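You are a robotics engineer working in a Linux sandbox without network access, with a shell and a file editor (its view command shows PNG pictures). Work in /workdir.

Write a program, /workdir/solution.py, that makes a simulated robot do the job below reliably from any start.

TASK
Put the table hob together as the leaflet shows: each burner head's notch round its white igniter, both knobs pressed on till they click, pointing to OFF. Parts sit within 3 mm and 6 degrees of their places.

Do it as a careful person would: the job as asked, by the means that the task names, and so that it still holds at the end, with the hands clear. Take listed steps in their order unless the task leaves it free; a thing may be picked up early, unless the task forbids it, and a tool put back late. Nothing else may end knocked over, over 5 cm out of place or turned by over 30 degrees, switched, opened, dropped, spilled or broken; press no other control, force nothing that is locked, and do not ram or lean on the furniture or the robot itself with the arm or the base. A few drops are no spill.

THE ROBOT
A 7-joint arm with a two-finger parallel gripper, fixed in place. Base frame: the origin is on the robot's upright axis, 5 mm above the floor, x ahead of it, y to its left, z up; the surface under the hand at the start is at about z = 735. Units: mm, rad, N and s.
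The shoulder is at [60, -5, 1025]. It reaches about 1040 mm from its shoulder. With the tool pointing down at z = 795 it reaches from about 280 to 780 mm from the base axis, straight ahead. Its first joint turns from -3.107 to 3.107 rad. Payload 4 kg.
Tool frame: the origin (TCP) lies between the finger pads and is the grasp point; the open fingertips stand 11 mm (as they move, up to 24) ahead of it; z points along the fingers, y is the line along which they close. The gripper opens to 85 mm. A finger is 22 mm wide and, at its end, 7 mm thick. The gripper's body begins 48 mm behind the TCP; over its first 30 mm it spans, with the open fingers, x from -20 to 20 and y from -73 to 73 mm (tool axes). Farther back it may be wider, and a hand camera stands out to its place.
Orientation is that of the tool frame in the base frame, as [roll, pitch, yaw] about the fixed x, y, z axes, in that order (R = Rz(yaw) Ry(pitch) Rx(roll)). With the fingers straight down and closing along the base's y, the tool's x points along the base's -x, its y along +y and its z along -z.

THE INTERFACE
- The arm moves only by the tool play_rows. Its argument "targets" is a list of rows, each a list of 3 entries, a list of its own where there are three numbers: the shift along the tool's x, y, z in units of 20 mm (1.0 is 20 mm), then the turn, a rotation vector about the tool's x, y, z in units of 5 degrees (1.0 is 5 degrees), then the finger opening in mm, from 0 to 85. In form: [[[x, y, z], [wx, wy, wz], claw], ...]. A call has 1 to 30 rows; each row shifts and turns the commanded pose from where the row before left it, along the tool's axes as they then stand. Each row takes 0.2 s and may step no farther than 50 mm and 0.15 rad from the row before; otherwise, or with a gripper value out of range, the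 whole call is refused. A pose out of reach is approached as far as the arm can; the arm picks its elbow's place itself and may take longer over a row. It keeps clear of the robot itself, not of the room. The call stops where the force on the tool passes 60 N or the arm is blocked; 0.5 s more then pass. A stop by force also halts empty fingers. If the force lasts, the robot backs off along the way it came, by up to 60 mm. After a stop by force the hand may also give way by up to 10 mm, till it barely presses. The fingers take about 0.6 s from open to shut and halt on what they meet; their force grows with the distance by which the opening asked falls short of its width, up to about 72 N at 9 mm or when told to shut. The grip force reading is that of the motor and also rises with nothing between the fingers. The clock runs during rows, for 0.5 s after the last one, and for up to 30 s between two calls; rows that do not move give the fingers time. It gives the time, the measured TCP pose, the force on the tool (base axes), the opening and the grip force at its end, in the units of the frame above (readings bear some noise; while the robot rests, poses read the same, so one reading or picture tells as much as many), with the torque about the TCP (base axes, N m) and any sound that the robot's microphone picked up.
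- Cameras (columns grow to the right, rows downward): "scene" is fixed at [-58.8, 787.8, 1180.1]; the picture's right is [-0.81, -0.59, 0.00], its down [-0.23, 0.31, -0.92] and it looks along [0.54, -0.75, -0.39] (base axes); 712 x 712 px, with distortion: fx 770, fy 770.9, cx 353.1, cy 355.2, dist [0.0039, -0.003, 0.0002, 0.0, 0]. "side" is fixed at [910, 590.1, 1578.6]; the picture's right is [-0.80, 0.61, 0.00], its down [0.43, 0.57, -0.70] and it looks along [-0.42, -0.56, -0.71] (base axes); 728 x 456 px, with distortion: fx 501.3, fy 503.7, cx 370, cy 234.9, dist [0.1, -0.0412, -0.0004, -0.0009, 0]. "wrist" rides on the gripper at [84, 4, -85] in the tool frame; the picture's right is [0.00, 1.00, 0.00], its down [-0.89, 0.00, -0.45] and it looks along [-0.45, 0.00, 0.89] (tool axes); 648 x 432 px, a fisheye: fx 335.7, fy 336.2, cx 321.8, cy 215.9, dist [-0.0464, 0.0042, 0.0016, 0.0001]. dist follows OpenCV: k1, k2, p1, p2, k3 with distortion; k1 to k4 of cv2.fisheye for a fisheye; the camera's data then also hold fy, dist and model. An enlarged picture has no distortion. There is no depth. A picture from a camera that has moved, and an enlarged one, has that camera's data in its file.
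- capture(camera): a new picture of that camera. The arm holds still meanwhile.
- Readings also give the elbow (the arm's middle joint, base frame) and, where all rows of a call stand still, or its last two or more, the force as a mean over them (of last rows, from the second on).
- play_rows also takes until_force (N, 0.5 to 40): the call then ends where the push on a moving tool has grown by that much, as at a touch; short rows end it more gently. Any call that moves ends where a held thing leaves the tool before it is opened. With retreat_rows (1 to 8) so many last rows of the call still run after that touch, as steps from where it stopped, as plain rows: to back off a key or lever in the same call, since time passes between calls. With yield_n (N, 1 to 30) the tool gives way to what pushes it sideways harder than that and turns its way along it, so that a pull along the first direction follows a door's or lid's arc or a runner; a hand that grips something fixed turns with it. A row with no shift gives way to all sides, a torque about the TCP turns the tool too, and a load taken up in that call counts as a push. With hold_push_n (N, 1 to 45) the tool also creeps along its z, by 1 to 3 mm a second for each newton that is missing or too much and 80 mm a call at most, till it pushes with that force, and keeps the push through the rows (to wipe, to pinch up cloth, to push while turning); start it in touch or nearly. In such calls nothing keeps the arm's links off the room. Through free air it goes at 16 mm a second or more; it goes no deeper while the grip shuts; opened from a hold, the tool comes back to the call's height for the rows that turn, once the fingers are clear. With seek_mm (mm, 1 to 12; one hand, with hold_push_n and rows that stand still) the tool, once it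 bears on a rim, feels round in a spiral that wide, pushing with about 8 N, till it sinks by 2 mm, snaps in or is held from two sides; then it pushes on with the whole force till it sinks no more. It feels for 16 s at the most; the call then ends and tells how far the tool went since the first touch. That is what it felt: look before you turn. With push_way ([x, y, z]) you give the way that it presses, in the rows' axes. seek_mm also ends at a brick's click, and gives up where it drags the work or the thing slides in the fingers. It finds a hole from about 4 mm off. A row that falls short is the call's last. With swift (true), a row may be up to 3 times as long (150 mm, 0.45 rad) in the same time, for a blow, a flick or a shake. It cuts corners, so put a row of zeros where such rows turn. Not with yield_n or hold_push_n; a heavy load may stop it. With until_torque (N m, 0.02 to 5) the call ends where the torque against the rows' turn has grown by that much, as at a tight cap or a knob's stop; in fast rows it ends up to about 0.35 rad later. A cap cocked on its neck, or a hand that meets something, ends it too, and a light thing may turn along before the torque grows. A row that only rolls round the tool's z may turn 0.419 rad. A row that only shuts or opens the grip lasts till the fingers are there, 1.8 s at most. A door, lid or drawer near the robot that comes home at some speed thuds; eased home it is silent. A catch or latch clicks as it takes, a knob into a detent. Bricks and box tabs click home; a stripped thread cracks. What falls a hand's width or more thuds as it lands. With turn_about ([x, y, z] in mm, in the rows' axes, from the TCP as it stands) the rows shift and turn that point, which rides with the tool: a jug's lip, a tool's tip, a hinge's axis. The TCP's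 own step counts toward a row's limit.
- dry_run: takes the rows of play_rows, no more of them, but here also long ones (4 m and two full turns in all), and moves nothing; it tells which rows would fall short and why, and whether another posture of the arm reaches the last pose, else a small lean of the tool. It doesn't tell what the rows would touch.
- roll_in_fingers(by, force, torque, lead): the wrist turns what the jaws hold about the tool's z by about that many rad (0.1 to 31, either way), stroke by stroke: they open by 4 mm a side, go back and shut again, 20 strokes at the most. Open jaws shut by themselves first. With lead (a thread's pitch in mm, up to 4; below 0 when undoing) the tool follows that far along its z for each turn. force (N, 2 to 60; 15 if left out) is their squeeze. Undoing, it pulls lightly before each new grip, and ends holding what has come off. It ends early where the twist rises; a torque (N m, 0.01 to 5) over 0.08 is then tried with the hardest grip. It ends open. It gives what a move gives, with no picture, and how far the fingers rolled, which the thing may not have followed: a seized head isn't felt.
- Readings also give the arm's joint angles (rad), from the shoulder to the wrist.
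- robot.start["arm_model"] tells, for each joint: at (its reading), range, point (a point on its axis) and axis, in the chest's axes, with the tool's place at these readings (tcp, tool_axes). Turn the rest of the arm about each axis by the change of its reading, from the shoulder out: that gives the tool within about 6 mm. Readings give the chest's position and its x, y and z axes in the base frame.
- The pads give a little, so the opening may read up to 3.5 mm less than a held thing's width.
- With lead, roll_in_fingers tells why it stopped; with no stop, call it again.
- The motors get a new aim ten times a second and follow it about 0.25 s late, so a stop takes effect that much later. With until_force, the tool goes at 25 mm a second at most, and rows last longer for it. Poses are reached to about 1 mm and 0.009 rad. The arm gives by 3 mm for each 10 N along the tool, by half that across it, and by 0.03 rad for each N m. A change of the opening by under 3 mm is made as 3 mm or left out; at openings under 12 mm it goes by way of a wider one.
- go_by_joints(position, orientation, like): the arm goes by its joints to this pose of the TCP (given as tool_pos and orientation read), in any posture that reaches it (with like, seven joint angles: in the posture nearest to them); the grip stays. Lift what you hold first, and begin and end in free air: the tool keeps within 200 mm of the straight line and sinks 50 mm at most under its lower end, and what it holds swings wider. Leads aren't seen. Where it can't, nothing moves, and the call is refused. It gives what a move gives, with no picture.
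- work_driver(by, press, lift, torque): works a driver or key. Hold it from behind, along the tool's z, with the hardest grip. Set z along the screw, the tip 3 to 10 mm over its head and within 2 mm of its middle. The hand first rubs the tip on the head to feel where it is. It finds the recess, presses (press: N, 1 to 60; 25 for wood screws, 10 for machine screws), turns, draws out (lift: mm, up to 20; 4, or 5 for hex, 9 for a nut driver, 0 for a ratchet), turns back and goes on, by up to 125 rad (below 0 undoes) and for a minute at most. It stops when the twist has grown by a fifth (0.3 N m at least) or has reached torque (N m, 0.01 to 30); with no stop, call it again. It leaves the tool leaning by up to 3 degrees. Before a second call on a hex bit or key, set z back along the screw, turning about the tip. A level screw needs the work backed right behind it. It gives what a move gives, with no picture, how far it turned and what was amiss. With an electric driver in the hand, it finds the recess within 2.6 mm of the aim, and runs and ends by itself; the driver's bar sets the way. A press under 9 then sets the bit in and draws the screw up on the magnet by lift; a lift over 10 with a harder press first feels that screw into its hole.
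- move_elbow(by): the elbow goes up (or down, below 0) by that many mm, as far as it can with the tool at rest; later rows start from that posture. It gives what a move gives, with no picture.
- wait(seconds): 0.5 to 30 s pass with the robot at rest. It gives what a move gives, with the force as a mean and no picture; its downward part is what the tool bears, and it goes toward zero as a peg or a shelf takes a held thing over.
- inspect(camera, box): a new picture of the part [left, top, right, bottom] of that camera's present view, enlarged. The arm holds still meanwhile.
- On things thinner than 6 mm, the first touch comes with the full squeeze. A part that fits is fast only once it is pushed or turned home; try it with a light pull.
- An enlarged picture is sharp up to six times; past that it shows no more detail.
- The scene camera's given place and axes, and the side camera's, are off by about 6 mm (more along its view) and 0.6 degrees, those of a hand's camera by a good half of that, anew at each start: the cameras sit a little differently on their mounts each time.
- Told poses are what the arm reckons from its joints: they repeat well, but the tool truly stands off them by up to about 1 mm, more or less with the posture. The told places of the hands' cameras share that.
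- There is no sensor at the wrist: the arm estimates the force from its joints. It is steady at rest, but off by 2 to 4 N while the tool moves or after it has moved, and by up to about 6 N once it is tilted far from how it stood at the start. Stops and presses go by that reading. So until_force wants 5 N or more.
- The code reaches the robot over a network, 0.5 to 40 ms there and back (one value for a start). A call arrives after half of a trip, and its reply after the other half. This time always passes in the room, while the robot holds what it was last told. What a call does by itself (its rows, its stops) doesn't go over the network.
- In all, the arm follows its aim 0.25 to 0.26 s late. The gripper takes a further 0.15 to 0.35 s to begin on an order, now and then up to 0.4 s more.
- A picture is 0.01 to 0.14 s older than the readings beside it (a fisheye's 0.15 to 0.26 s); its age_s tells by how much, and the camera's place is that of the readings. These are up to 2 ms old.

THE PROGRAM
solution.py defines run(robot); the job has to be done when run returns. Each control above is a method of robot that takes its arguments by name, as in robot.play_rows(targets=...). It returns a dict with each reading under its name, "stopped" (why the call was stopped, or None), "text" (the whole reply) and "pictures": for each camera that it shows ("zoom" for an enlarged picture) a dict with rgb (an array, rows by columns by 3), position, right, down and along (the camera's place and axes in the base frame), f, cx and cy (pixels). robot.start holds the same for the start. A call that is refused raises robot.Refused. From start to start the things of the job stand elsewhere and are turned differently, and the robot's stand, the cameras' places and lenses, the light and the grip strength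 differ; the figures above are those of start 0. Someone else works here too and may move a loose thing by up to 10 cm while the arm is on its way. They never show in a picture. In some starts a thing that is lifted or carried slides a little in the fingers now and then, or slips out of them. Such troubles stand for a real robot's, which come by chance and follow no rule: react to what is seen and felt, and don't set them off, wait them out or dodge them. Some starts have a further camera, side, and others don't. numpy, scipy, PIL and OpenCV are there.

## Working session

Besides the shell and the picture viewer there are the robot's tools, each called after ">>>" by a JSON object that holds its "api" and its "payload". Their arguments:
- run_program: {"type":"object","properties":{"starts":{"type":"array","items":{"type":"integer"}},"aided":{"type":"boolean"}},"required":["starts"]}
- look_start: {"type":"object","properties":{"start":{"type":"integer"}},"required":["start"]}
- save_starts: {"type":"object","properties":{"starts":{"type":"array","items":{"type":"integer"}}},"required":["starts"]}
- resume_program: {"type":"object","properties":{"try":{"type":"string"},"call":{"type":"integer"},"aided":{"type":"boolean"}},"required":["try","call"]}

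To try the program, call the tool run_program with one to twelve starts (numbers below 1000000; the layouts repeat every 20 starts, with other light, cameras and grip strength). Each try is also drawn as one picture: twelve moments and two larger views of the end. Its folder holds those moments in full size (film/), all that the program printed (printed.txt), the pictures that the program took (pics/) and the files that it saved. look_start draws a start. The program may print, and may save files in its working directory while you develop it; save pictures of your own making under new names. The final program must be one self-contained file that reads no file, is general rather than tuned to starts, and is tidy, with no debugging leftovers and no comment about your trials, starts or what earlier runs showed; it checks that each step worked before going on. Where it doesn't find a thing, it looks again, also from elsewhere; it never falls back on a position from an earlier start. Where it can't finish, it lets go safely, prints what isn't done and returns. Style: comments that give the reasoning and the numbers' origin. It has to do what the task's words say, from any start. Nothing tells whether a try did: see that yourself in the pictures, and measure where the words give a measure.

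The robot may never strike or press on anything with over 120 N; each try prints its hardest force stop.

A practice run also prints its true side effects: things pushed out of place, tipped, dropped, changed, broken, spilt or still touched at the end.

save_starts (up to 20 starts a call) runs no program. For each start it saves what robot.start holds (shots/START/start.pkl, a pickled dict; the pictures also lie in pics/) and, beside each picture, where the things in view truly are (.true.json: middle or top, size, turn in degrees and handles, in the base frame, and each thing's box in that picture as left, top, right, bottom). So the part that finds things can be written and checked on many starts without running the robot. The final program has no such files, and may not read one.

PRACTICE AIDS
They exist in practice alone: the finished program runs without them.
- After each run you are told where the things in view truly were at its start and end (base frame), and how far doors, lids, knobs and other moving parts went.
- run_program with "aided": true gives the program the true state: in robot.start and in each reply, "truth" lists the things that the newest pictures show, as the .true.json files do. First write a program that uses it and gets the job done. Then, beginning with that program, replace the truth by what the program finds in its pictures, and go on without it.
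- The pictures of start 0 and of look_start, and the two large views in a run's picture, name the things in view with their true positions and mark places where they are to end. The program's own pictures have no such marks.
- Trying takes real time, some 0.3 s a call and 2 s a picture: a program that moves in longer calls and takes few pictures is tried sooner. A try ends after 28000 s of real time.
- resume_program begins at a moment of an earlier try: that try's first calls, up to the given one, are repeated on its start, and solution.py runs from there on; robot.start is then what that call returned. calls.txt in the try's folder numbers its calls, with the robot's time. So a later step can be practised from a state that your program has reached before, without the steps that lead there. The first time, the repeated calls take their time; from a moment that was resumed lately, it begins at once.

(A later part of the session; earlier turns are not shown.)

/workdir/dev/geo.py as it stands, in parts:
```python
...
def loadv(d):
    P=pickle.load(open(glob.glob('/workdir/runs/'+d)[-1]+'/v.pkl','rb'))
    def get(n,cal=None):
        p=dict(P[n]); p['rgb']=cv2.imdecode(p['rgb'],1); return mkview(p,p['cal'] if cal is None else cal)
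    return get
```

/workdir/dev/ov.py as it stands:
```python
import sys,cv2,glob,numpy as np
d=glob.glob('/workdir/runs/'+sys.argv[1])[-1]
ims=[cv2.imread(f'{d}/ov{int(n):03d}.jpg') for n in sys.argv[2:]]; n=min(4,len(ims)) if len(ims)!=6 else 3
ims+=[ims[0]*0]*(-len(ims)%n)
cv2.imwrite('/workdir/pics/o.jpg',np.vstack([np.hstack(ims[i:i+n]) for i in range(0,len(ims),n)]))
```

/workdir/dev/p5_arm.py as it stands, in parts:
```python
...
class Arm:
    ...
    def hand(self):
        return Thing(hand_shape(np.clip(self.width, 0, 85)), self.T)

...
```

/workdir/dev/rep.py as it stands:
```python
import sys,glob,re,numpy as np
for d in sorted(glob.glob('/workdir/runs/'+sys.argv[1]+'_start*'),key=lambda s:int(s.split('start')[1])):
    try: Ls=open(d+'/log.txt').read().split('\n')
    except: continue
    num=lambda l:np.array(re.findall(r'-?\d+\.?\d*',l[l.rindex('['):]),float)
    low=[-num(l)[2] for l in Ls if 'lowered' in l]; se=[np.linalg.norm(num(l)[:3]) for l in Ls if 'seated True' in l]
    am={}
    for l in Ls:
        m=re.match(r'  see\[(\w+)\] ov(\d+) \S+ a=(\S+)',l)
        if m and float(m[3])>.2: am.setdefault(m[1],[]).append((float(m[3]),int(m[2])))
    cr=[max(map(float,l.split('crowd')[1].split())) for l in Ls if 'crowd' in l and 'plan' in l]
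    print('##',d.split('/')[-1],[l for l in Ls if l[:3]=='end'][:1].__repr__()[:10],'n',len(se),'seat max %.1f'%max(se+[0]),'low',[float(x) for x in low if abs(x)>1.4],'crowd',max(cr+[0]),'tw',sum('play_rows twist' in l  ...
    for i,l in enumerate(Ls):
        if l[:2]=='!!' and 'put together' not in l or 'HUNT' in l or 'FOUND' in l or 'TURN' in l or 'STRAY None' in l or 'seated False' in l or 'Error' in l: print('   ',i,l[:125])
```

>>> {"api": "run_program", "payload": {"starts": [50,51,52,53,54,55,56,57,58,59]}}

```text
start 50: the program ran to its end; ended at 1086 s after 639 calls; force stops 0; side effects: none; picture: runs/018_start50/film.png
truly, at the start (base frame, mm): table hob middle [538.0, 225.0, 778.0], turned -63.0 degrees; drip dish middle [234.0, 580.0, 754.0], turned 96.0 degrees; large burner head middle [466.0, 463.0, 759.0], turned 18.0 degrees; large burner cap middle [366.0, 446.0, 752.0], turned 22.0 degrees; pan support middle [462.0, 679.0, 771.0], turned 47.0 degrees; drip dish middle [588.0, -220.0, 754.0], turned 130.0 degrees; small burner head middle [753.0, 78.0, 759.0], turned -141.0 degrees; small burner cap middle [522.0, -73.0, 752.0], turned 155.0 degrees; pan support middle [788.0, -64.0, 774.0], turned 100.0 degrees; hob knob middle [287.0, 435.0, 759.0], turned -36.0 degrees; hob knob middle [585.0, -16.0, 759.0], turned 20.0 degrees; parts board middle [687.0, -77.0, 742.0], turned -60.0 degrees; table hob leaflet middle [860.0, 310.0, 863.0], turned -57.0 degrees
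truly, at the end (base frame, mm): table hob middle [538.0, 225.0, 778.0], turned -63.0 degrees; drip dish middle [514.0, 309.0, 802.0], turned 80.0 degrees; large burner head middle [515.0, 309.0, 815.0], turned -62.0 degrees; large burner cap middle [514.0, 308.0, 827.0], turned -42.0 degrees; pan support middle [514.0, 309.0, 822.0], turned 27.0 degrees; drip dish middle [593.0, 157.0, 802.0], turned 158.0 degrees; small burner head middle [593.0, 157.0, 815.0], turned -62.0 degrees; small burner cap middle [592.0, 157.0, 827.0], turned 137.0 degrees; pan support middle [594.0, 158.0, 822.0], turned 117.0 degrees; hob knob middle [440.0, 218.0, 810.0], turned -63.0 degrees; hob knob middle [476.0, 149.0, 810.0], turned -63.0 degrees
left pan support: the arm fell short of a pose
the hob: the arm fell short of a pose
The hob is put together.

start 51: the program ran to its end; ended at 895 s after 549 calls; force stops 0; side effects: none; picture: runs/018_start51/film.png
truly, at the start (base frame, mm): table hob middle [441.0, 79.0, 769.0], turned -64.0 degrees; drip dish middle [267.0, 426.0, 746.0], turned 157.0 degrees; large burner head middle [538.0, 395.0, 751.0], turned 152.0 degrees; large burner cap middle [421.0, 312.0, 744.0], turned -55.0 degrees; pan support middle [439.0, 535.0, 765.0], turned -7.0 degrees; drip dish middle [522.0, -347.0, 746.0], turned 49.0 degrees; small burner head middle [686.0, -111.0, 751.0], turned -104.0 degrees; small burner cap middle [581.0, -110.0, 744.0], turned 91.0 degrees; pan support middle [752.0, -249.0, 763.0], turned -25.0 degrees; hob knob middle [306.0, 290.0, 751.0], turned -41.0 degrees; hob knob middle [434.0, -212.0, 751.0], turned 97.0 degrees; parts board middle [384.0, 404.0, 735.0], turned -63.0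 degrees
truly, at the end (base frame, mm): table hob middle [441.0, 79.0, 769.0], turned -64.0 degrees; drip dish middle [421.0, 161.0, 792.0], turned 137.0 degrees; large burner head middle [421.0, 159.0, 804.0], turned -64.0 degrees; large burner cap middle [422.0, 159.0, 816.0], turned -116.0 degrees; pan support middle [421.0, 161.0, 811.0], turned -64.0 degrees; drip dish middle [492.0, 13.0, 792.0], turned 78.0 degrees; small burner head middle [492.0, 13.0, 804.0], turned -63.0 degrees; small burner cap middle [492.0, 13.0, 816.0], turned 117.0 degrees; pan support middle [493.0, 13.0, 811.0], turned 26.0 degrees; hob knob middle [348.0, 75.0, 799.0], turned -64.0 degrees; hob knob middle [380.0, 8.0, 799.0], turned -64.0 degrees
The hob is put together.

start 52: the program ran to its end; ended at 1039 s after 651 calls; force stops 0; side effects: none; picture: runs/018_start52/film.png
truly, at the start (base frame, mm): table hob middle [371.0, 295.0, 775.0], turned -27.0 degrees; drip dish middle [-15.0, 484.0, 753.0], turned -174.0 degrees; large burner head middle [243.0, 623.0, 758.0], turned 139.0 degrees; large burner cap middle [139.0, 483.0, 751.0], turned 80.0 degrees; pan support middle [80.0, 625.0, 772.0], turned 118.0 degrees; drip dish middle [653.0, -3.0, 753.0], turned 124.0 degrees; small burner head middle [650.0, 281.0, 758.0], turned 178.0 degrees; small burner cap middle [528.0, 134.0, 751.0], turned -96.0 degrees; pan support middle [753.0, 156.0, 772.0], turned -104.0 degrees; hob knob middle [71.0, 387.0, 758.0], turned -119.0 degrees; hob knob middle [549.0, 31.0, 758.0], turned -105.0 degrees; parts board middle [651.0, 124.0, 742.0], turned -31.0 degrees
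truly, at the end (base frame, mm): table hob middle [371.0, 295.0, 775.0], turned -27.0 degrees; drip dish middle [305.0, 347.0, 799.0], turned 159.0 degrees; large burner head middle [306.0, 347.0, 811.0], turned -26.0 degrees; large burner cap middle [306.0, 347.0, 823.0], turned 106.0 degrees; pan support middle [306.0, 347.0, 818.0], turned 153.0 degrees; drip dish middle [452.0, 274.0, 799.0], turned 143.0 degrees; small burner head middle [452.0, 274.0, 811.0], turned -27.0 degrees; small burner cap middle [452.0, 274.0, 823.0], turned 12.0 degrees; pan support middle [451.0, 273.0, 818.0], turned -117.0 degrees; hob knob middle [299.0, 235.0, 806.0], turned -26.0 degrees; hob knob middle [365.0, 202.0, 806.0], turned -27.0 degrees
large burner cap: the arm was stopped (stopped in row 1: the held thing left the tool; the commanded pose is now the measured one)
The hob is put together.

start 53: the program ran to its end; ended at 1123 s after 619 calls; force stops 0; side effects: none; picture: runs/018_start53/film.png
truly, at the start (base frame, mm): table hob middle [437.0, 136.0, 777.0], turned -57.0 degrees; drip dish middle [208.0, 454.0, 751.0], turned -104.0 degrees; large burner head middle [455.0, 429.0, 757.0], turned 70.0 degrees; large burner cap middle [344.0, 377.0, 749.0], turned 55.0 degrees; pan support middle [357.0, 596.0, 770.0], turned 5.0 degrees; drip dish middle [534.0, -276.0, 751.0], turned -39.0 degrees; small burner head middle [709.0, 24.0, 749.0], turned 128.0 degrees; small burner cap middle [533.0, -109.0, 749.0], turned -100.0 degrees; pan support middle [691.0, -188.0, 772.0], turned -154.0 degrees; hob knob middle [208.0, 307.0, 753.0], turned -32.0 degrees; hob knob middle [431.0, -142.0, 748.0], turned 163.0 degrees;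 parts board middle [315.0, 448.0, 740.0], turned -61.0 degrees
truly, at the end (base frame, mm): table hob middle [437.0, 136.0, 777.0], turned -57.0 degrees; drip dish middle [404.0, 221.0, 802.0], turned -162.0 degrees; large burner head middle [404.0, 221.0, 816.0], turned -58.0 degrees; large burner cap middle [404.0, 221.0, 828.0], turned 42.0 degrees; pan support middle [404.0, 221.0, 823.0], turned 33.0 degrees; drip dish middle [500.0, 71.0, 802.0], turned -6.0 degrees; small burner head middle [500.0, 71.0, 816.0], turned -58.0 degrees; small burner cap middle [499.0, 71.0, 828.0], turned 23.0 degrees; pan support middle [501.0, 71.0, 823.0], turned -147.0 degrees; hob knob middle [201.0, 212.0, 748.0], turned -75.0 degrees; hob knob middle [431.0, -142.0, 748.0], turned 163.0 degrees
left knob: the part is no longer where it was
left knob: the part is no longer where it was
left knob: the part is no longer where it was
left knob: the part is no longer where it was
left knob: the part is no longer where it was
left knob: the part is no longer where it was
left knob: the part is no longer where it was
left knob: the part is no longer where it was
left knob: the part is no longer where it was
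left knob: the part is no longer where it was
Stopped, as the left knob could not be fitted. Not fitted: left knob, right knob.

start 54: the program ran to its end; ended at 972 s after 605 calls; force stops 0; side effects: none; picture: runs/018_start54/film.png
truly, at the start (base frame, mm): table hob middle [477.0, 187.0, 778.0], turned -56.0 degrees; drip dish middle [188.0, 399.0, 752.0], turned 79.0 degrees; large burner head middle [407.0, 420.0, 758.0], turned -109.0 degrees; large burner cap middle [310.0, 377.0, 751.0], turned -138.0 degrees; pan support middle [368.0, 636.0, 771.0], turned 82.0 degrees; drip dish middle [616.0, -277.0, 752.0], turned 99.0 degrees; small burner head middle [702.0, 44.0, 758.0], turned 166.0 degrees; small burner cap middle [561.0, -127.0, 751.0], turned -137.0 degrees; pan support middle [801.0, -103.0, 774.0], turned -151.0 degrees; hob knob middle [243.0, 563.0, 758.0], turned 114.0 degrees; hob knob middle [481.0, -147.0, 758.0], turned 25.0 degrees; parts board middle [646.0, -114.0, 741.0], turned -59.0 degrees
truly, at the end (base frame, mm): table hob middle [477.0, 187.0, 778.0], turned -56.0 degrees; drip dish middle [444.0, 271.0, 803.0], turned 23.0 degrees; large burner head middle [443.0, 271.0, 817.0], turned -56.0 degrees; large burner cap middle [443.0, 270.0, 829.0], turned -149.0 degrees; pan support middle [443.0, 271.0, 824.0], turned 34.0 degrees; drip dish middle [543.0, 124.0, 803.0], turned 133.0 degrees; small burner head middle [542.0, 123.0, 817.0], turned -56.0 degrees; small burner cap middle [542.0, 122.0, 829.0], turned -59.0 degrees; pan support middle [543.0, 124.0, 824.0], turned -146.0 degrees; hob knob middle [422.0, 101.0, 812.0], turned -56.0 degrees; hob knob middle [377.0,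 168.0, 811.0], turned -56.0 degrees
The hob is put together.

start 55: the program ran to its end; ended at 1077 s after 635 calls; force stops 0; side effects: none; picture: runs/018_start55/film.png
truly, at the start (base frame, mm): table hob middle [459.0, 264.0, 778.0], turned -48.0 degrees; drip dish middle [80.0, 466.0, 754.0], turned -144.0 degrees; large burner head middle [371.0, 522.0, 760.0], turned 168.0 degrees; large burner cap middle [277.0, 447.0, 753.0], turned 58.0 degrees; pan support middle [219.0, 664.0, 774.0], turned 82.0 degrees; drip dish middle [661.0, -135.0, 754.0], turned 140.0 degrees; small burner head middle [696.0, 158.0, 760.0], turned -19.0 degrees; small burner cap middle [665.0, 59.0, 753.0], turned 22.0 degrees; pan support middle [861.0, 45.0, 772.0], turned -129.0 degrees; hob knob middle [242.0, 385.0, 759.0], turned -48.0 degrees; hob knob middle [518.0, -43.0, 759.0], turned -149.0 degrees; parts board middle [216.0, 517.0, 743.0], turned -45.0 degrees
truly, at the end (base frame, mm): table hob middle [459.0, 264.0, 778.0], turned -48.0 degrees; drip dish middle [415.0, 338.0, 802.0], turned 168.0 degrees; large burner head middle [415.0, 337.0, 815.0], turned -48.0 degrees; large burner cap middle [414.0, 337.0, 827.0], turned 11.0 degrees; pan support middle [415.0, 338.0, 822.0], turned 43.0 degrees; drip dish middle [528.0, 213.0, 802.0], turned -178.0 degrees; small burner head middle [528.0, 214.0, 815.0], turned -47.0 degrees; small burner cap middle [528.0, 214.0, 827.0], turned 109.0 degrees; pan support middle [529.0, 214.0, 822.0], turned -47.0 degrees; hob knob middle [367.0, 232.0, 810.0], turned -48.0 degrees; hob knob middle [419.0, 176.0, 810.0], turned -47.0 degrees
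large burner head: the arm was stopped (stopped in row 3: the held thing left the tool; the commanded pose is now the measured one)
The hob is put together.

start 56: the program ran to its end; ended at 855 s after 539 calls; force stops 0; side effects: none; picture: runs/018_start56/film.png
truly, at the start (base frame, mm): table hob middle [456.0, -58.0, 786.0], turned -91.0 degrees; drip dish middle [417.0, 375.0, 759.0], turned 78.0 degrees; large burner head middle [613.0, 249.0, 765.0], turned -50.0 degrees; large burner cap middle [461.0, 224.0, 757.0], turned 85.0 degrees; pan support middle [598.0, 400.0, 778.0], turned 4.0 degrees; drip dish middle [337.0, -459.0, 759.0], turned -57.0 degrees; small burner head middle [598.0, -283.0, 765.0], turned 97.0 degrees; small burner cap middle [457.0, -305.0, 757.0], turned -35.0 degrees; pan support middle [567.0, -432.0, 781.0], turned 14.0 degrees; hob knob middle [323.0, 238.0, 764.0], turned -77.0 degrees; hob knob middle [402.0, -302.0, 764.0], turned 11.0 degrees; parts board middle [460.0, 285.0, 746.0], turned -92.0 degrees
truly, at the end (base frame, mm): table hob middle [456.0, -58.0, 786.0], turned -91.0 degrees; drip dish middle [476.0, 36.0, 812.0], turned 32.0 degrees; large burner head middle [477.0, 36.0, 827.0], turned -91.0 degrees; large burner cap middle [477.0, 36.0, 841.0], turned -6.0 degrees; pan support middle [477.0, 36.0, 835.0], turned 0.0 degrees; drip dish middle [474.0, -153.0, 812.0], turned -12.0 degrees; small burner head middle [475.0, -152.0, 827.0], turned -90.0 degrees; small burner cap middle [475.0, -152.0, 841.0], turned -128.0 degrees; pan support middle [475.0, -154.0, 835.0], turned 90.0 degrees; hob knob middle [357.0, -14.0, 821.0], turned -91.0 degrees; hob knob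 middle [356.0, -100.0, 821.0], turned -90.0 degrees
The hob is put together.

start 57: the program ran to its end; ended at 942 s after 591 calls; force stops 0; side effects: none; picture: runs/018_start57/film.png
truly, at the start (base frame, mm): table hob middle [357.0, 316.0, 777.0], turned -46.0 degrees; drip dish middle [-44.0, 535.0, 753.0], turned -19.0 degrees; large burner head middle [301.0, 646.0, 759.0], turned 41.0 degrees; large burner cap middle [181.0, 535.0, 751.0], turned 149.0 degrees; pan support middle [97.0, 719.0, 773.0], turned -140.0 degrees; drip dish middle [671.0, -38.0, 753.0], turned -128.0 degrees; small burner head middle [636.0, 279.0, 759.0], turned -92.0 degrees; small burner cap middle [567.0, 196.0, 751.0], turned 139.0 degrees; pan support middle [784.0, 248.0, 773.0], turned -89.0 degrees; hob knob middle [119.0, 437.0, 758.0], turned -81.0 degrees; hob knob middle [561.0, 55.0, 758.0], turned -151.0 degrees; parts board middle [650.0, 131.0, 742.0], turned -35.0 degrees
truly, at the end (base frame, mm): table hob middle [357.0, 316.0, 777.0], turned -46.0 degrees; drip dish middle [311.0, 388.0, 801.0], turned -66.0 degrees; large burner head middle [312.0, 388.0, 814.0], turned -46.0 degrees; large burner cap middle [312.0, 388.0, 825.0], turned -168.0 degrees; pan support middle [311.0, 389.0, 820.0], turned 134.0 degrees; drip dish middle [428.0, 267.0, 801.0], turned -129.0 degrees; small burner head middle [428.0, 267.0, 814.0], turned -46.0 degrees; small burner cap middle [428.0, 266.0, 825.0], turned -88.0 degrees; pan support middle [427.0, 267.0, 820.0], turned -46.0 degrees; hob knob middle [267.0, 282.0, 808.0], turned -46.0 degrees; hob knob middle [320.0, 227.0, 808.0], turned -46.0 degrees
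The hob is put together.

start 58: the program ran to its end; ended at 1162 s after 703 calls; force stops 0; side effects: none; picture: runs/018_start58/film.png
truly, at the start (base frame, mm): table hob middle [488.0, 90.0, 770.0], turned -95.0 degrees; drip dish middle [332.0, 584.0, 744.0], turned 158.0 degrees; large burner head middle [654.0, 347.0, 744.0], turned -1.0 degrees; large burner cap middle [403.0, 372.0, 744.0], turned -33.0 degrees; pan support middle [602.0, 517.0, 764.0], turned 150.0 degrees; drip dish middle [357.0, -380.0, 746.0], turned 115.0 degrees; small burner head middle [690.0, -179.0, 744.0], turned -178.0 degrees; small burner cap middle [443.0, -171.0, 744.0], turned -74.0 degrees; pan support middle [643.0, -334.0, 763.0], turned 25.0 degrees; hob knob middle [284.0, 283.0, 744.0], turned 129.0 degrees; hob knob middle [531.0, -158.0, 751.0], turned 33.0 degrees; parts board middle [444.0, 434.0, 735.0], turned -101.0 degrees; table hob leaflet middle [746.0, 94.0, 858.0], turned -83.0 degrees
truly, at the end (base frame, mm): table hob middle [486.0, 89.0, 770.0], turned -94.0 degrees; drip dish middle [509.0, 172.0, 794.0], turned 155.0 degrees; large burner head middle [509.0, 171.0, 807.0], turned -94.0 degrees; large burner cap middle [509.0, 171.0, 819.0], turned -37.0 degrees; pan support middle [511.0, 172.0, 814.0], turned 86.0 degrees; drip dish middle [498.0, 4.0, 794.0], turned 156.0 degrees; small burner head middle [497.0, 5.0, 807.0], turned -91.0 degrees; small burner cap middle [497.0, 4.0, 819.0], turned -32.0 degrees; pan support middle [498.0, 4.0, 814.0], turned 86.0 degrees; hob knob middle [401.0, 134.0, 802.0], turned -95.0 degrees; hob knob middle [395.0, 58.0, 802.0], turned -94.0 degrees; table hob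 leaflet middle [746.0, 94.0, 858.0], turned -83.0 degrees
The hob is put together.

start 59: the program ran to its end; ended at 1035 s after 644 calls; force stops 0; side effects: none; picture: runs/018_start59/film.png
truly, at the start (base frame, mm): table hob middle [423.0, -231.0, 786.0], turned -100.0 degrees; drip dish middle [399.0, 165.0, 761.0], turned -121.0 degrees; large burner head middle [589.0, 17.0, 766.0], turned -63.0 degrees; large burner cap middle [477.0, 53.0, 759.0], turned 68.0 degrees; pan support middle [564.0, 128.0, 782.0], turned -51.0 degrees; drip dish middle [297.0, -673.0, 761.0], turned 49.0 degrees; small burner head middle [556.0, -499.0, 766.0], turned 117.0 degrees; small burner cap middle [361.0, -514.0, 759.0], turned 125.0 degrees; pan support middle [550.0, -679.0, 780.0], turned -71.0 degrees; hob knob middle [352.0, 80.0, 766.0], turned 35.0 degrees; hob knob middle [275.0, -532.0, 766.0], turned -91.0 degrees; parts board middle [488.0, 117.0, 749.0], turned -104.0 degrees
truly, at the end (base frame, mm): table hob middle [423.0, -231.0, 786.0], turned -100.0 degrees; drip dish middle [456.0, -147.0, 811.0], turned -179.0 degrees; large burner head middle [456.0, -147.0, 825.0], turned -101.0 degrees; large burner cap middle [455.0, -148.0, 838.0], turned 57.0 degrees; pan support middle [458.0, -147.0, 832.0], turned 169.0 degrees; drip dish middle [425.0, -322.0, 811.0], turned 42.0 degrees; small burner head middle [425.0, -321.0, 825.0], turned -100.0 degrees; small burner cap middle [425.0, -321.0, 838.0], turned 115.0 degrees; pan support middle [426.0, -322.0, 832.0], turned -10.0 degrees; hob knob middle [338.0, -175.0, 819.0], turned -100.0 degrees; hob knob middle [324.0, -254.0, 819.0], turned -100.0 degrees
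left drip dish: the arm was stopped (stopped in row 3: the held thing left the tool; the commanded pose is now the measured one)
The hob is put together.
```

```bash
cd /workdir/dev; python3 rep.py 018 | grep '##' | cut -c1-170; grep -m1 '== left knob' -A24 ../runs/018_start53/log.txt | cut -c1-150
```

```text
## 018_start50 ['end 1420 n 14 seat max 1.1 low [] crowd 5.6 tw 0 loca 0.58@78 pick 0.43@14 in_h 0.67@37 foll 0.58@49 mark 0.57@113 hunt 0.75@67
## 018_start51 ['end 1243 n 14 seat max 1.4 low [1.8] crowd 9.9 tw 0 loca 0.22@0 pick 0.62@75 in_h 0.68@77 foll 0.43@112 mark 0.57@107
## 018_start52 ['end 1367 n 14 seat max 1.1 low [2.4, 1.5, 2.0] crowd 7.9 tw 0 loca 0.8@31 pick 0.58@76 in_h 0.67@79 foll 0.43@114 mark 0.5@109 hunt 0.84@46
## 018_start53 ['end 1376 n 8 seat max 1.5 low [] crowd 5.9 tw 48 meas 0.45@0 loca 0.37@81 pick 0.23@113 in_h 0.62@75 foll 0.6@38 mark 0.61@69
## 018_start54 ['end 1293 n 14 seat max 1.6 low [3.0, 12.0, 2.1] crowd 5.3 tw 0 loca 0.41@90 pick 0.61@71 in_h 0.67@3 foll 0.24@101 mark 0.56@106
## 018_start55 ['end 1443 n 14 seat max 0.9 low [2.0, 1.8] crowd 5.7 tw 0 meas 0.47@0 loca 0.69@78 pick 0.63@40 in_h 0.66@41 foll 0.59@43 mark 0.62@112 hunt 0.8@27
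## 018_start56 ['end 1178 n 14 seat max 1.3 low [3.0, 2.7] crowd 4.8 tw 0 loca 0.79@88 pick 0.56@69 in_h 0.67@56 foll 0.56@35 mark 0.61@102
## 018_start57 ['end 1272 n 14 seat max 1.2 low [2.2, 10.5] crowd 5.8 tw 2 loca 0.23@0 pick 0.55@23 in_h 0.68@55 foll 0.52@36 mark 0.58@101
## 018_start58 ['end 1440 n 14 seat max 1.3 low [2.8, 2.9, 2.2, 1.8] crowd 7.9 tw 2 loca 0.63@71 pick 0.43@2 in_h 0.52@87 foll 0.26@91 mark 0.46@109 hunt 0.82@116
## 018_start59 ['end 1376 n 14 seat max 1.3 low [2.4, 2.1] crowd 5.3 tw 0 loca 0.77@46 pick 0.62@66 in_h 0.67@69 foll 0.6@99 hunt 0.89@5 mark 0.56@73
== left knob call 425 t=1049
  see[locate] ov81 v92 a=0.37 hob knob [205.7 306.5 750.2] y150 t4.9
  see[locate] ov82 v93 a=0.83 hob knob [206.1 306.2 753. ] y-32 t15.9
  add hob knob [206.1 306.2 753. ] y-32 t15.9
  plan w12 pitch 11 roll -0.6 0.1 strain 0.9 0.0 crowd 0.0 0.0
    #432 play_rows {} z=921.2 F=[1.2, -0.8, -0.2] w=26.5 g=0.3  
    #436 play_rows {'until_force': 15} z=803.9 F=[-0.2, 0.0, 0.3] w=26.0 g=0.2  
  see[pick] ov83 v93 a=0.83 hob knob [206.1 306.2 753.1] y-32 t15.9
  see[pick] ov84 v94 a=0.02 hob knob [206.1 306.2 753.1] y-32 t15.9
!! left knob: the part is no longer where it was
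  see[follow_hob] ov85 v95 a=0.64 table hob [452.  144.7 805.8] y-57 t0.1
  hob moved True [ 0.7  0.1  0.  -0.   0.   0. ]
== left knob call 444 t=1084
  see[locate] ov86 v96 a=0.04 hob knob [202.1 305.3 752.8] y-33 t15.4
  add hob knob [199.8 211.1 749.3] y-75 t0.4
  see[locate] ov87 v98 a=0.91 hob knob [200.5 210.7 748.2] y-76 t0.6
  add hob knob [200.5 210.7 748.2] y-76 t0.6
  plan w12 pitch 6 roll -0.5 0.1 strain 2.1 0.0 crowd 0.0 0.0
    #458 play_rows {'until_force': 15} z=800.4 F=[0.9, 0.5, -1.1] w=26.0 g=0.1  
  see[pick] ov88 v98 a=0.91 hob knob [200.5 210.7 748.4] y-76 t0.7
  see[pick] ov89 v99 a=0.17 hob knob [200.5 210.7 748.4] y-76 t0.7
!! left knob: the part is no longer where it was
  see[follow_hob] ov90 v100 a=0.64 table hob [452.4 144.6 805.8] y-57 t0.1
  hob moved True [ 0.3  0.2 -0.  -0.   0.   0. ]
== left knob call 466 t=1126
```

```bash
cd /workdir/dev; python3 ov.py 018_start53 88 89 93 97 101 113; grep 'see\[pick' ../runs/018_start53/log.txt | tail -18 | cut -c1-90; python3 - <<'E'
from geo import *
from p6_job import *
g=loadv('018_start53')
for n in (98,99): v=g(n); print(v.eye,v.hand.T[:3,3],v.camera[:3,2])
E
grep twist ../runs/018_start53/log.txt | tail -4
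```

```text
  see[pick] ov88 v98 a=0.91 hob knob [200.5 210.7 748.4] y-76 t0.7
  see[pick] ov89 v99 a=0.17 hob knob [200.5 210.7 748.4] y-76 t0.7
  see[pick] ov92 v102 a=0.91 hob knob [200.2 210.6 748.3] y-76 t0.7
  see[pick] ov93 v103 a=0.17 hob knob [200.2 210.6 748.3] y-76 t0.7
  see[pick] ov96 v106 a=0.90 hob knob [200.4 210.5 748. ] y-76 t0.5
  see[pick] ov97 v107 a=0.14 hob knob [200.4 210.5 748. ] y-76 t0.5
  see[pick] ov100 v110 a=0.90 hob knob [200.5 210.7 748.3] y-76 t0.5
  see[pick] ov101 v111 a=0.17 hob knob [200.5 210.7 748.3] y-76 t0.5
  see[pick] ov104 v114 a=0.90 hob knob [200.5 210.6 748.5] y-76 t0.5
  see[pick] ov105 v115 a=0.14 hob knob [200.5 210.6 748.5] y-76 t0.5
  see[pick] ov108 v118 a=0.90 hob knob [200.3 210.4 748.2] y-76 t0.3
  see[pick] ov109 v119 a=0.19 hob knob [200.3 210.4 748.2] y-76 t0.3
  see[pick] ov112 v122 a=0.91 hob knob [200.4 210.7 748.6] y-75 t0.4
  see[pick] ov113 v123 a=0.23 hob knob [200.4 210.7 748.6] y-75 t0.4
  see[pick] ov116 v126 a=0.91 hob knob [200.5 210.5 748.5] y-76 t0.5
  see[pick] ov117 v127 a=0.18 hob knob [200.5 210.5 748.5] y-76 t0.5
  see[pick] ov120 v130 a=0.90 hob knob [200.4 210.6 748.5] y-76 t0.5
  see[pick] ov121 v131 a=0.15 hob knob [200.4 210.6 748.5] y-76 t0.5
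[ 183.38  216.61 1019.38] [241.3 187.6 926.8] [ 0.29 -0.15 -0.95]
[291.01 227.29 869.42] [202.5 211.5 800.8] [-0.59 -0.12 -0.8 ]
    #608 play_rows twist [1.635, 0.532, 1.147, 1.95, -0.564, 1.03, 0.019] [315.8, 284.0, 910.7]
    #609 play_rows twist [1.747, 0.182, 0.979, 2.246, -0.251, 0.901, -0.351] [202.4, 210.2, 910.9]
    #615 play_rows twist [1.19, 0.267, 1.03, 1.742, -0.243, 1.274, 0.225] [406.8, 143.7, 1024.9]
    #616 play_rows twist [1.311, -0.278, 0.726, 2.147, 0.325, 0.929, -0.408] [352.4, 108.9, 1025.9]
```

View /workdir/pics/o.jpg

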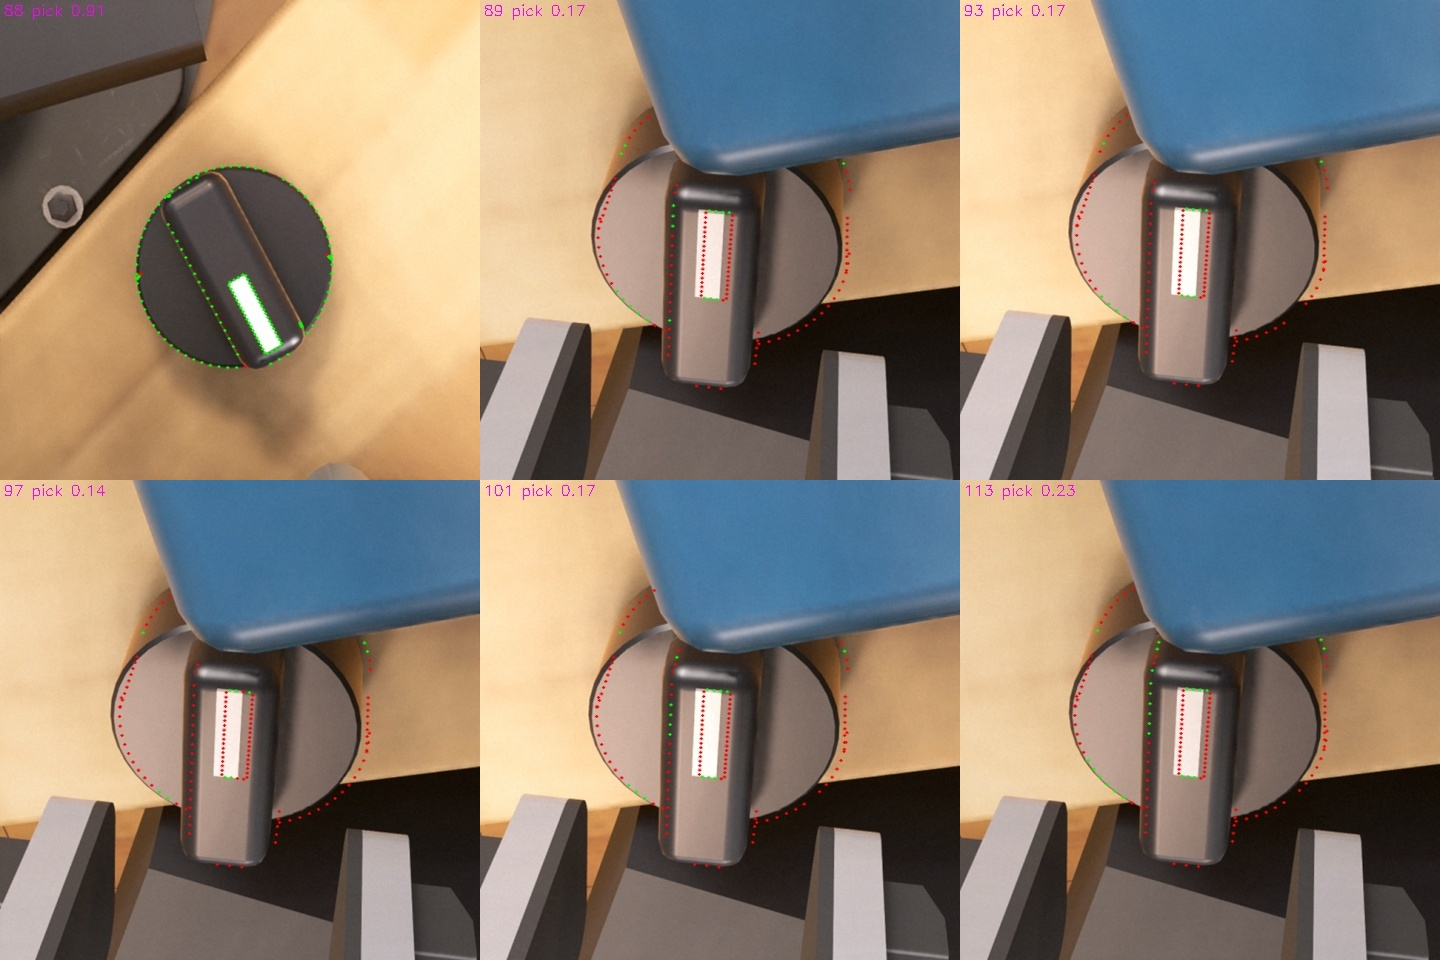

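```bash
cd /workdir/dev; grep -n 'follow_hob\|^==' ../runs/018_start58/log.txt | cut -c1-90 | sed 's/see.follow_hob.//; s/table hob//' | awk '{printf "%s%s", $0, (NR%2?" |":"\n")}'; grep -n 'seated\|HUNT\|FOUND' ../runs/018_start58/log.txt | tail -14 | cut -c1-110; N=$(grep -n -m1 'fell short' ../runs/018_start50/log.txt | cut -d: -f1); sed -n "$((N-16)),$((N+26))p" ../runs/018_start50/log.txt | cut -c1-170
```

```text
15:== left drip dish call 80 t=322 |34:   ov5 v32 a=0.68  [505.6  88.6 797.6] y-95 t0.1
45:   ov9 v34 a=0.73  [505.3  88.5 797.6] y-95 t0.1 |48:== right drip dish call 126 t=476
66:   ov15 v41 a=0.70  [505.4  88.5 797.6] y-95 t0.1 |77:   ov19 v43 a=0.67  [505.1  88.6 797.6] y-95 t0.1
80:== large burner head call 177 t=581 |98:   ov25 v50 a=0.66  [505.8  88.6 797.6] y-95 t0.1
109:   ov29 v52 a=0.82  [505.7  88.5 797.6] y-95 t0.1 |112:== small burner head call 227 t=677
127:   ov35 v59 a=0.69  [505.   88.5 797.6] y-95 t0.1 |139:   ov39 v61 a=0.85  [505.   88.5 797.6] y-95 t0.1
142:== large burner cap call 275 t=771 |163:   ov46 v68 a=0.67  [505.6  88.8 797.6] y-95 t0.1
175:   ov50 v70 a=0.83  [505.7  88.3 797.6] y-95 t0.1 |178:== small burner cap call 328 t=844
197:   ov56 v77 a=0.63  [505.1  88.3 797.6] y-95 t0.1 |210:   ov60 v79 a=0.76  [504.8  88.2 797.6] y-95 t0.1
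213:== left pan support call 379 t=920 |230:   ov66 v86 a=0.72  [505.9  88.8 797.6] y-95 t0.1
242:   ov70 v88 a=0.81  [506.   88.6 797.6] y-95 t0.1 |245:== right pan support call 428 t=992
265:   ov76 v95 a=0.65  [504.9  88.5 797.6] y-95 t0.1 |277:   ov80 v97 a=0.77  [505.   88.3 797.6] y-95 t0.1
280:== left knob call 482 t=1065 |296:   ov86 v104 a=0.67  [505.1  89.  797.6] y-95 t0.1
319:   ov91 v107 a=0.26  [505.5  89.1 797.6] y-95 t0.1 |322:== right knob call 547 t=1200
337:   ov97 v114 a=0.65  [505.3  88.7 797.6] y-95 t0.1 |351:   ov101 v116 a=0.00  [505.3  88.7 797.6] y-95 t0.1
354:   ov102 v117 a=0.65  [505.4  89.2 797.6] y-95 t0.1 |358:   ov105 v118 a=0.74  [505.4  89.2 797.6] y-95 t0.1
363:   ov108 v119 a=0.66  [505.3  89.  797.6] y-95 t0.1 |368:   ov111 v120 a=0.00  [505.3  89.  797.6] y-95 t0.1
371:   ov112 v121 a=0.65  [505.5  89.2 797.6] y-95 t0.1 |375:   ov115 v123 a=0.59  [505.5  89.1 797.6] y-95 t0.1
383:== left knob call 656 t=1367 |400:   ov122 v138 a=0.47  [503.2  88.3 797.6] y-95 t0.1
414:   ov126 v140 a=0.00  [503.2  88.3 797.6] y-95 t0.1 |419:   ov129 v141 a=0.00  [503.2  88.3 797.6] y-95 t0.1
177:  seated True large burner cap [-0.3  0.5  0.6 -0.   0.   0. ]
212:  seated True small burner cap [-0.2  0.6  0.8 -0.   0.   0. ]
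244:  seated True left pan support [-1.   0.7  0.4  0.   0.   0. ]
279:  seated True right pan support [ 0.1  0.7  0.2 -0.  -0.  -0. ]
321:  seated True left knob [-0.   0.7  0.5 -0.   0.   1.9]
353:  seated True right knob [ 0.1 -0.2  0.3 -0.   0.   0. ]
360:  seated True left pan support [-0.8  0.5  0.6  0.  -0.   0.3]
365:  seated True right pan support [ 0.1  0.6  0.7 -0.  -0.  -0. ]
370:  seated False left knob 
377:  seated False left knob 
378:  HUNT v124 call 616 t=1299 [403.6 135.4 789.6]
381:  FOUND hob knob [403.6 135.2 801.8] y-106 t0.4 hobxyz [ -39.9 -111.    15.9]
416:  seated True left knob [ 0.8 -0.   0.4 -0.   0.   0.2]
421:  seated True right knob [ 1.   0.6  0.2 -0.  -0.   0.2]
  see[mark_fitted] ov62 v78 a=0.75 small burner cap [592.4 156.4 825.9] y-63 t0.3
  see[follow_hob] ov63 v78 a=0.81 table hob [553.4 232.5 805.5] y-63 t0.1
  hob moved True [-0.1 -0.2 -0.   0.   0.  -0. ]
  seated True small burner cap [ 0.4 -0.3  0.4  0.   0.  -0. ]
== left pan support call 362 t=986
  see[locate] ov64 v80 a=0.69 pan support [461.7 678.6 771.2] y-43 t4.6
  add pan support [461.7 678.6 771.2] y-43 t4.6
  plan w7 pitch 23 roll 0.8 1.4 strain 0.0 0.1 crowd 0.0 0.0
    #370 play_rows {} z=923.9 F=[0.3, -0.8, -0.2] w=21.2 g=0.0  
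    #372 play_rows {'until_force': 15} z=840.5 F=[0.6, -0.2, 0.4] w=21.2 g=0.1  
  see[pick] ov65 v80 a=0.64 pan support [461.9 678.8 770.4] y47 t4.2
  see[pick] ov66 v81 a=0.72 pan support [461.9 678.8 770.4] y47 t4.2
    #375 play_rows {'until_force': 15} z=837.9 F=[0.7, 0.3, 1.1] w=21.2 g=0.0  {'out of reach, approached as far as the arm can': 'row 4 (row 4: joint 4 at its end (1 is 
    #377 play_rows {'until_force': 15} z=837.1 F=[0.0, 1.1, 1.6] w=21.2 g=0.0  {'out of reach, approached as far as the arm can': 'row 1 (row 1: joint 4 at its end (1 is 
    #379 play_rows {'until_force': 15} z=836.8 F=[0.8, -0.1, 1.3] w=21.2 g=0.1  {'out of reach, approached as far as the arm can': 'row 1 (row 1: joint 4 at its end (1 is
    #381 play_rows {'until_force': 15} z=836.6 F=[0.7, -0.8, 0.9] w=21.2 g=0.0  {'out of reach, approached as far as the arm can': 'row 1 (row 1: joint 4 at its end (1 is
!! left pan support: the arm fell short of a pose
    #383 play_rows {} z=865.0 F=[1.3, -0.2, 0.1] w=21.2 g=0.1  {'out of reach, approached as far as the arm can': 'row 1 (row 1: joint 4 at its end (1 is at the shoulder)
    #384 play_rows {} z=876.1 F=[0.9, 0.8, 0.7] w=21.2 g=0.1  {'out of reach, approached as far as the arm can': 'row 1 (row 1: joint 4 at its end (1 is at the shoulder);
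    #385 play_rows {} z=888.4 F=[1.8, 1.1, 0.1] w=21.2 g=0.1  {'out of reach, approached as far as the arm can': 'row 1 (row 1: joint 4 at its end (1 is at the shoulder);
    #386 play_rows {} z=896.7 F=[3.0, -0.1, -0.5] w=21.2 g=0.0  {'out of reach, approached as far as the arm can': 'row 1 (row 1: joint 4 at its end (1 is at the shoulder
!! the hob: the arm fell short of a pose
  HUNT v82 call 386 t=1015 [460.2 676.8 741.2]
  STRAY pan support [461.7 678.8 771.2] y-43 t4.6 TRUE []
  see[hunt] ov67 v89 a=0.75 pan support [461.6 678.7 770.7] y137 t4.6
  FOUND pan support [461.6 678.7 770.7] y137 t4.6 hobxyz [-453.8  127.   -23.9]
  add pan support [461.6 678.7 770.7] y137 t4.6
== left pan support call 426 t=1097
  see[locate] ov68 v91 a=0.69 pan support [462.  679.  771.3] y-43 t4.6
  add pan support [462.  679.  771.3] y-43 t4.6
  plan w7 pitch 23 roll 0.8 1.4 strain 0.0 0.1 crowd 0.0 0.0
    #433 play_rows {'until_force': 15} z=841.3 F=[0.8, 2.0, 0.8] w=21.2 g=0.1  
  see[pick] ov69 v91 a=0.66 pan support [462.  678.9 770.8] y-43 t4.6
  see[pick] ov70 v92 a=0.67 pan support [462.  678.9 770.8] y-43 t4.6
    #436 play_rows {'until_force': 15} z=832.5 F=[0.2, 0.7, 0.0] w=21.2 g=0.1  
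    #438 play_rows {'until_force': 10} z=813.8 F=[0.5, 0.8, 3.2] w=21.2 g=0.0  
    #440 play_rows {} z=813.8 F=[0.7, 1.7, 3.0] w=7.6 g=28.6  
  see[in_hand] ov71 v93 a=0.77 pan support [461.9 677.9 795. ] y-43 t4.8
  slid(part frame) [ 0.3 -0.4 -0.6 -0.  -0.3  0.1]
    #449 play_rows {'until_force': 15} z=921.1 F=[0.3, 1.5, -2.3] w=7.6 g=28.6  
  see[in_hand] ov72 v94 a=0.74 pan support [514.1 308.4 881.1] y-63 t0.5
  slid(part frame) [ 0.   0.3 -0.   0.2  0.2 -0.1]
  see[follow_hob] ov73 v96 a=0.79 table hob [552.9 232.5 805.5] y-63 t0.1
```

```bash
cd /workdir/dev; sed -n '283p;290,321p;366,369p;393,416p' ../runs/018_start58/log.txt | cut -c1-215 | sed "s/'push_way': \[[^]]*\]//"; python3 ov.py 018_start58 87 88 89 109 113 124
```

```text
  plan w11 pitch 6 roll -0.2 2.6 strain 0.0 1.5 crowd 0.0 0.0
    #500 play_rows {} z=772.0 F=[0.8, 0.6, 3.0] w=11.2 g=58.4  
  see[in_hand] ov84 v101 a=0.86 hob knob [283.9 283.1 768.9] y129 t0.1
  slid(part frame) [-0.  -0.3 -0.1 -0.1 -0.2  0.2]
    #509 play_rows {'until_force': 15} z=885.6 F=[0.2, 0.2, 2.2] w=11.2 g=58.5  
  see[in_hand] ov85 v102 a=0.57 hob knob [403.6 133.6 857.9] y86 t5.4
  slid(part frame) [  -0.7   -0.5    0.1   -8.4   -1.1 -179.5]
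  see[follow_hob] ov86 v104 a=0.67 table hob [505.1  89.  797.6] y-95 t0.1
  hob moved True [-0.7  0.1  0.  -0.   0.   0. ]
  goal shift [ 0.3 -0. ]
    #514 play_rows {'until_force': 15} z=850.3 F=[0.8, 1.7, 1.5] w=11.2 g=58.1  
  see[in_hand] ov87 v105 a=0.52 hob knob [402.7 135.5 822.5] y-95 t1.1
  slid(part frame) [-0.2 -0.7 -0.2 -1.  -0.1 -0. ]
    off [-0.1 -0.7 -0.4  0.3  0.2  0.3] 
    #525 play_rows {'until_force': 9} z=832.3 F=[-0.1, 0.7, 3.0] w=11.2 g=59.1 stopped in row 9: the force on the tool changed by as much as was asked; the commanded pose now lies on the row's line, as far along as 
      TEXT []
  lowered [-0.1  0.3 -2.8  0.  -0.1 -0. ]
    #527 play_rows {'hold_push_n': 44, } z=830.0 F=[-7.5, 1.1, 43.8] w=11.6 g=58.6  
    #528 play_rows {'hold_push_n': 3, } z=830.1 F=[-0.1, 1.3, 4.9] w=11.6 g=59.0  
    #529 play_rows {'until_force': 15} z=850.8 F=[0.1, 0.2, -1.0] w=11.6 g=58.9  
  see[in_hand] ov88 v106 a=0.56 hob knob [403.5 133.9 822.9] y97 t1.0
  slid(part frame) [   1.2    0.2    0.6    1.4   -0.8 -168.7]
    #540 play_rows {'until_force': 9} z=831.7 F=[0.2, 1.3, 3.6] w=11.6 g=58.5 stopped in row 8: the force on the tool changed by as much as was asked; the commanded pose now lies on the row's line, as far along as t
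      TEXT []
  lowered [-0.5  0.3 -2.9  0.  -0.2 -0. ]
    #542 play_rows {'hold_push_n': 44, } z=829.6 F=[-7.4, -3.5, 42.7] w=11.6 g=59.4  {'heard': 'snap'}
    #543 play_rows {'hold_push_n': 3, } z=829.6 F=[-0.4, 0.8, 1.2] w=11.6 g=59.7  
    #544 play_rows {} z=829.6 F=[0.0, 1.5, 0.5] w=25.2 g=0.1  
  see[mark_fitted] ov89 v107 a=0.55 hob knob [403.9 135.3 801.9] y-93 t0.1
  see[mark_fitted] ov90 v107 a=0.49 hob knob [404.3 135.4 801.4] y-90 t4.3
  see[follow_hob] ov91 v107 a=0.26 table hob [505.5  89.1 797.6] y-95 t0.1
  hob moved False [-0.  0.  0. -0.  0.  0.]
  seated True left knob [-0.   0.7  0.5 -0.   0.   1.9]
  see[mark_fitted] ov109 v120 a=0.46 hob knob [403.4 135.2 801.9] y-97 t0.1
  see[mark_fitted] ov110 v120 a=0.74 hob knob [402.4 136.1 800.8] y-105 t5.4
  see[follow_hob] ov111 v120 a=0.00 table hob [505.3  89.  797.6] y-95 t0.1
  hob moved False [ 0.  0.  0. -0.  0.  0.]
    #674 play_rows {} z=828.4 F=[0.2, -0.3, 1.9] w=11.2 g=55.9  
    #676 play_rows {} z=854.0 F=[0.0, 0.2, -0.8] w=11.2 g=55.0  {'heard': 'pop'}
  see[in_hand] ov120 v135 a=0.92 hob knob [403.3 134.9 827.2] y-106 t0.4
  slid(part frame) [0.1 0.1 0.9 0.5 0.1 0.1]
    #681 play_rows {'until_force': 15} z=884.4 F=[0.7, 1.0, 2.7] w=11.2 g=55.7  
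  see[in_hand] ov121 v136 a=0.91 hob knob [403.9 135.5 858.3] y-94 t0.3
  slid(part frame) [-0.2 -0.2 -0.5 -0.2 -0.   0.1]
  see[follow_hob] ov122 v138 a=0.47 table hob [503.2  88.3 797.6] y-95 t0.1
  hob moved True [ 1.  -2.3  0.  -0.   0.   0. ]
  goal shift [-0.2 -0.9]
    #686 play_rows {'until_force': 15} z=848.9 F=[0.6, 0.2, 1.9] w=11.2 g=55.5  
  see[in_hand] ov123 v139 a=0.93 hob knob [400.1 134.2 823.1] y-94 t0.3
  slid(part frame) [-0.3  0.3  0.3  0.1  0.1  0. ]
    #691 play_rows {'until_force': 9} z=829.4 F=[-1.3, -0.1, 10.0] w=11.2 g=55.6  
    #692 wait {'seconds': 0.9} z=829.4 F=[-1.3, -0.1, 9.9] w=11.2 g=55.4  
  lowered [-0.1 -0.2 -1.8  0.   0.2 -0.2]
    #693 play_rows {'hold_push_n': 44, } z=828.0 F=[-9.6, -2.0, 45.4] w=11.2 g=56.0  {'heard': 'snap'}
    #694 play_rows {'hold_push_n': 3, } z=828.1 F=[-1.5, 2.1, 3.4] w=11.2 g=55.5  
    #695 play_rows {} z=828.3 F=[0.4, 0.6, 1.8] w=25.2 g=0.0  
  see[mark_fitted] ov124 v140 a=0.86 hob knob [401.2 133.7 801.8] y-94 t0.1
  see[mark_fitted] ov125 v140 a=0.88 hob knob [401.2 133.7 802. ] y-94 t0.4
  see[follow_hob] ov126 v140 a=0.00 table hob [503.2  88.3 797.6] y-95 t0.1
  hob moved False [-0.  0.  0. -0.  0.  0.]
  seated True left knob [ 0.8 -0.   0.4 -0.   0.   0.2]
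```

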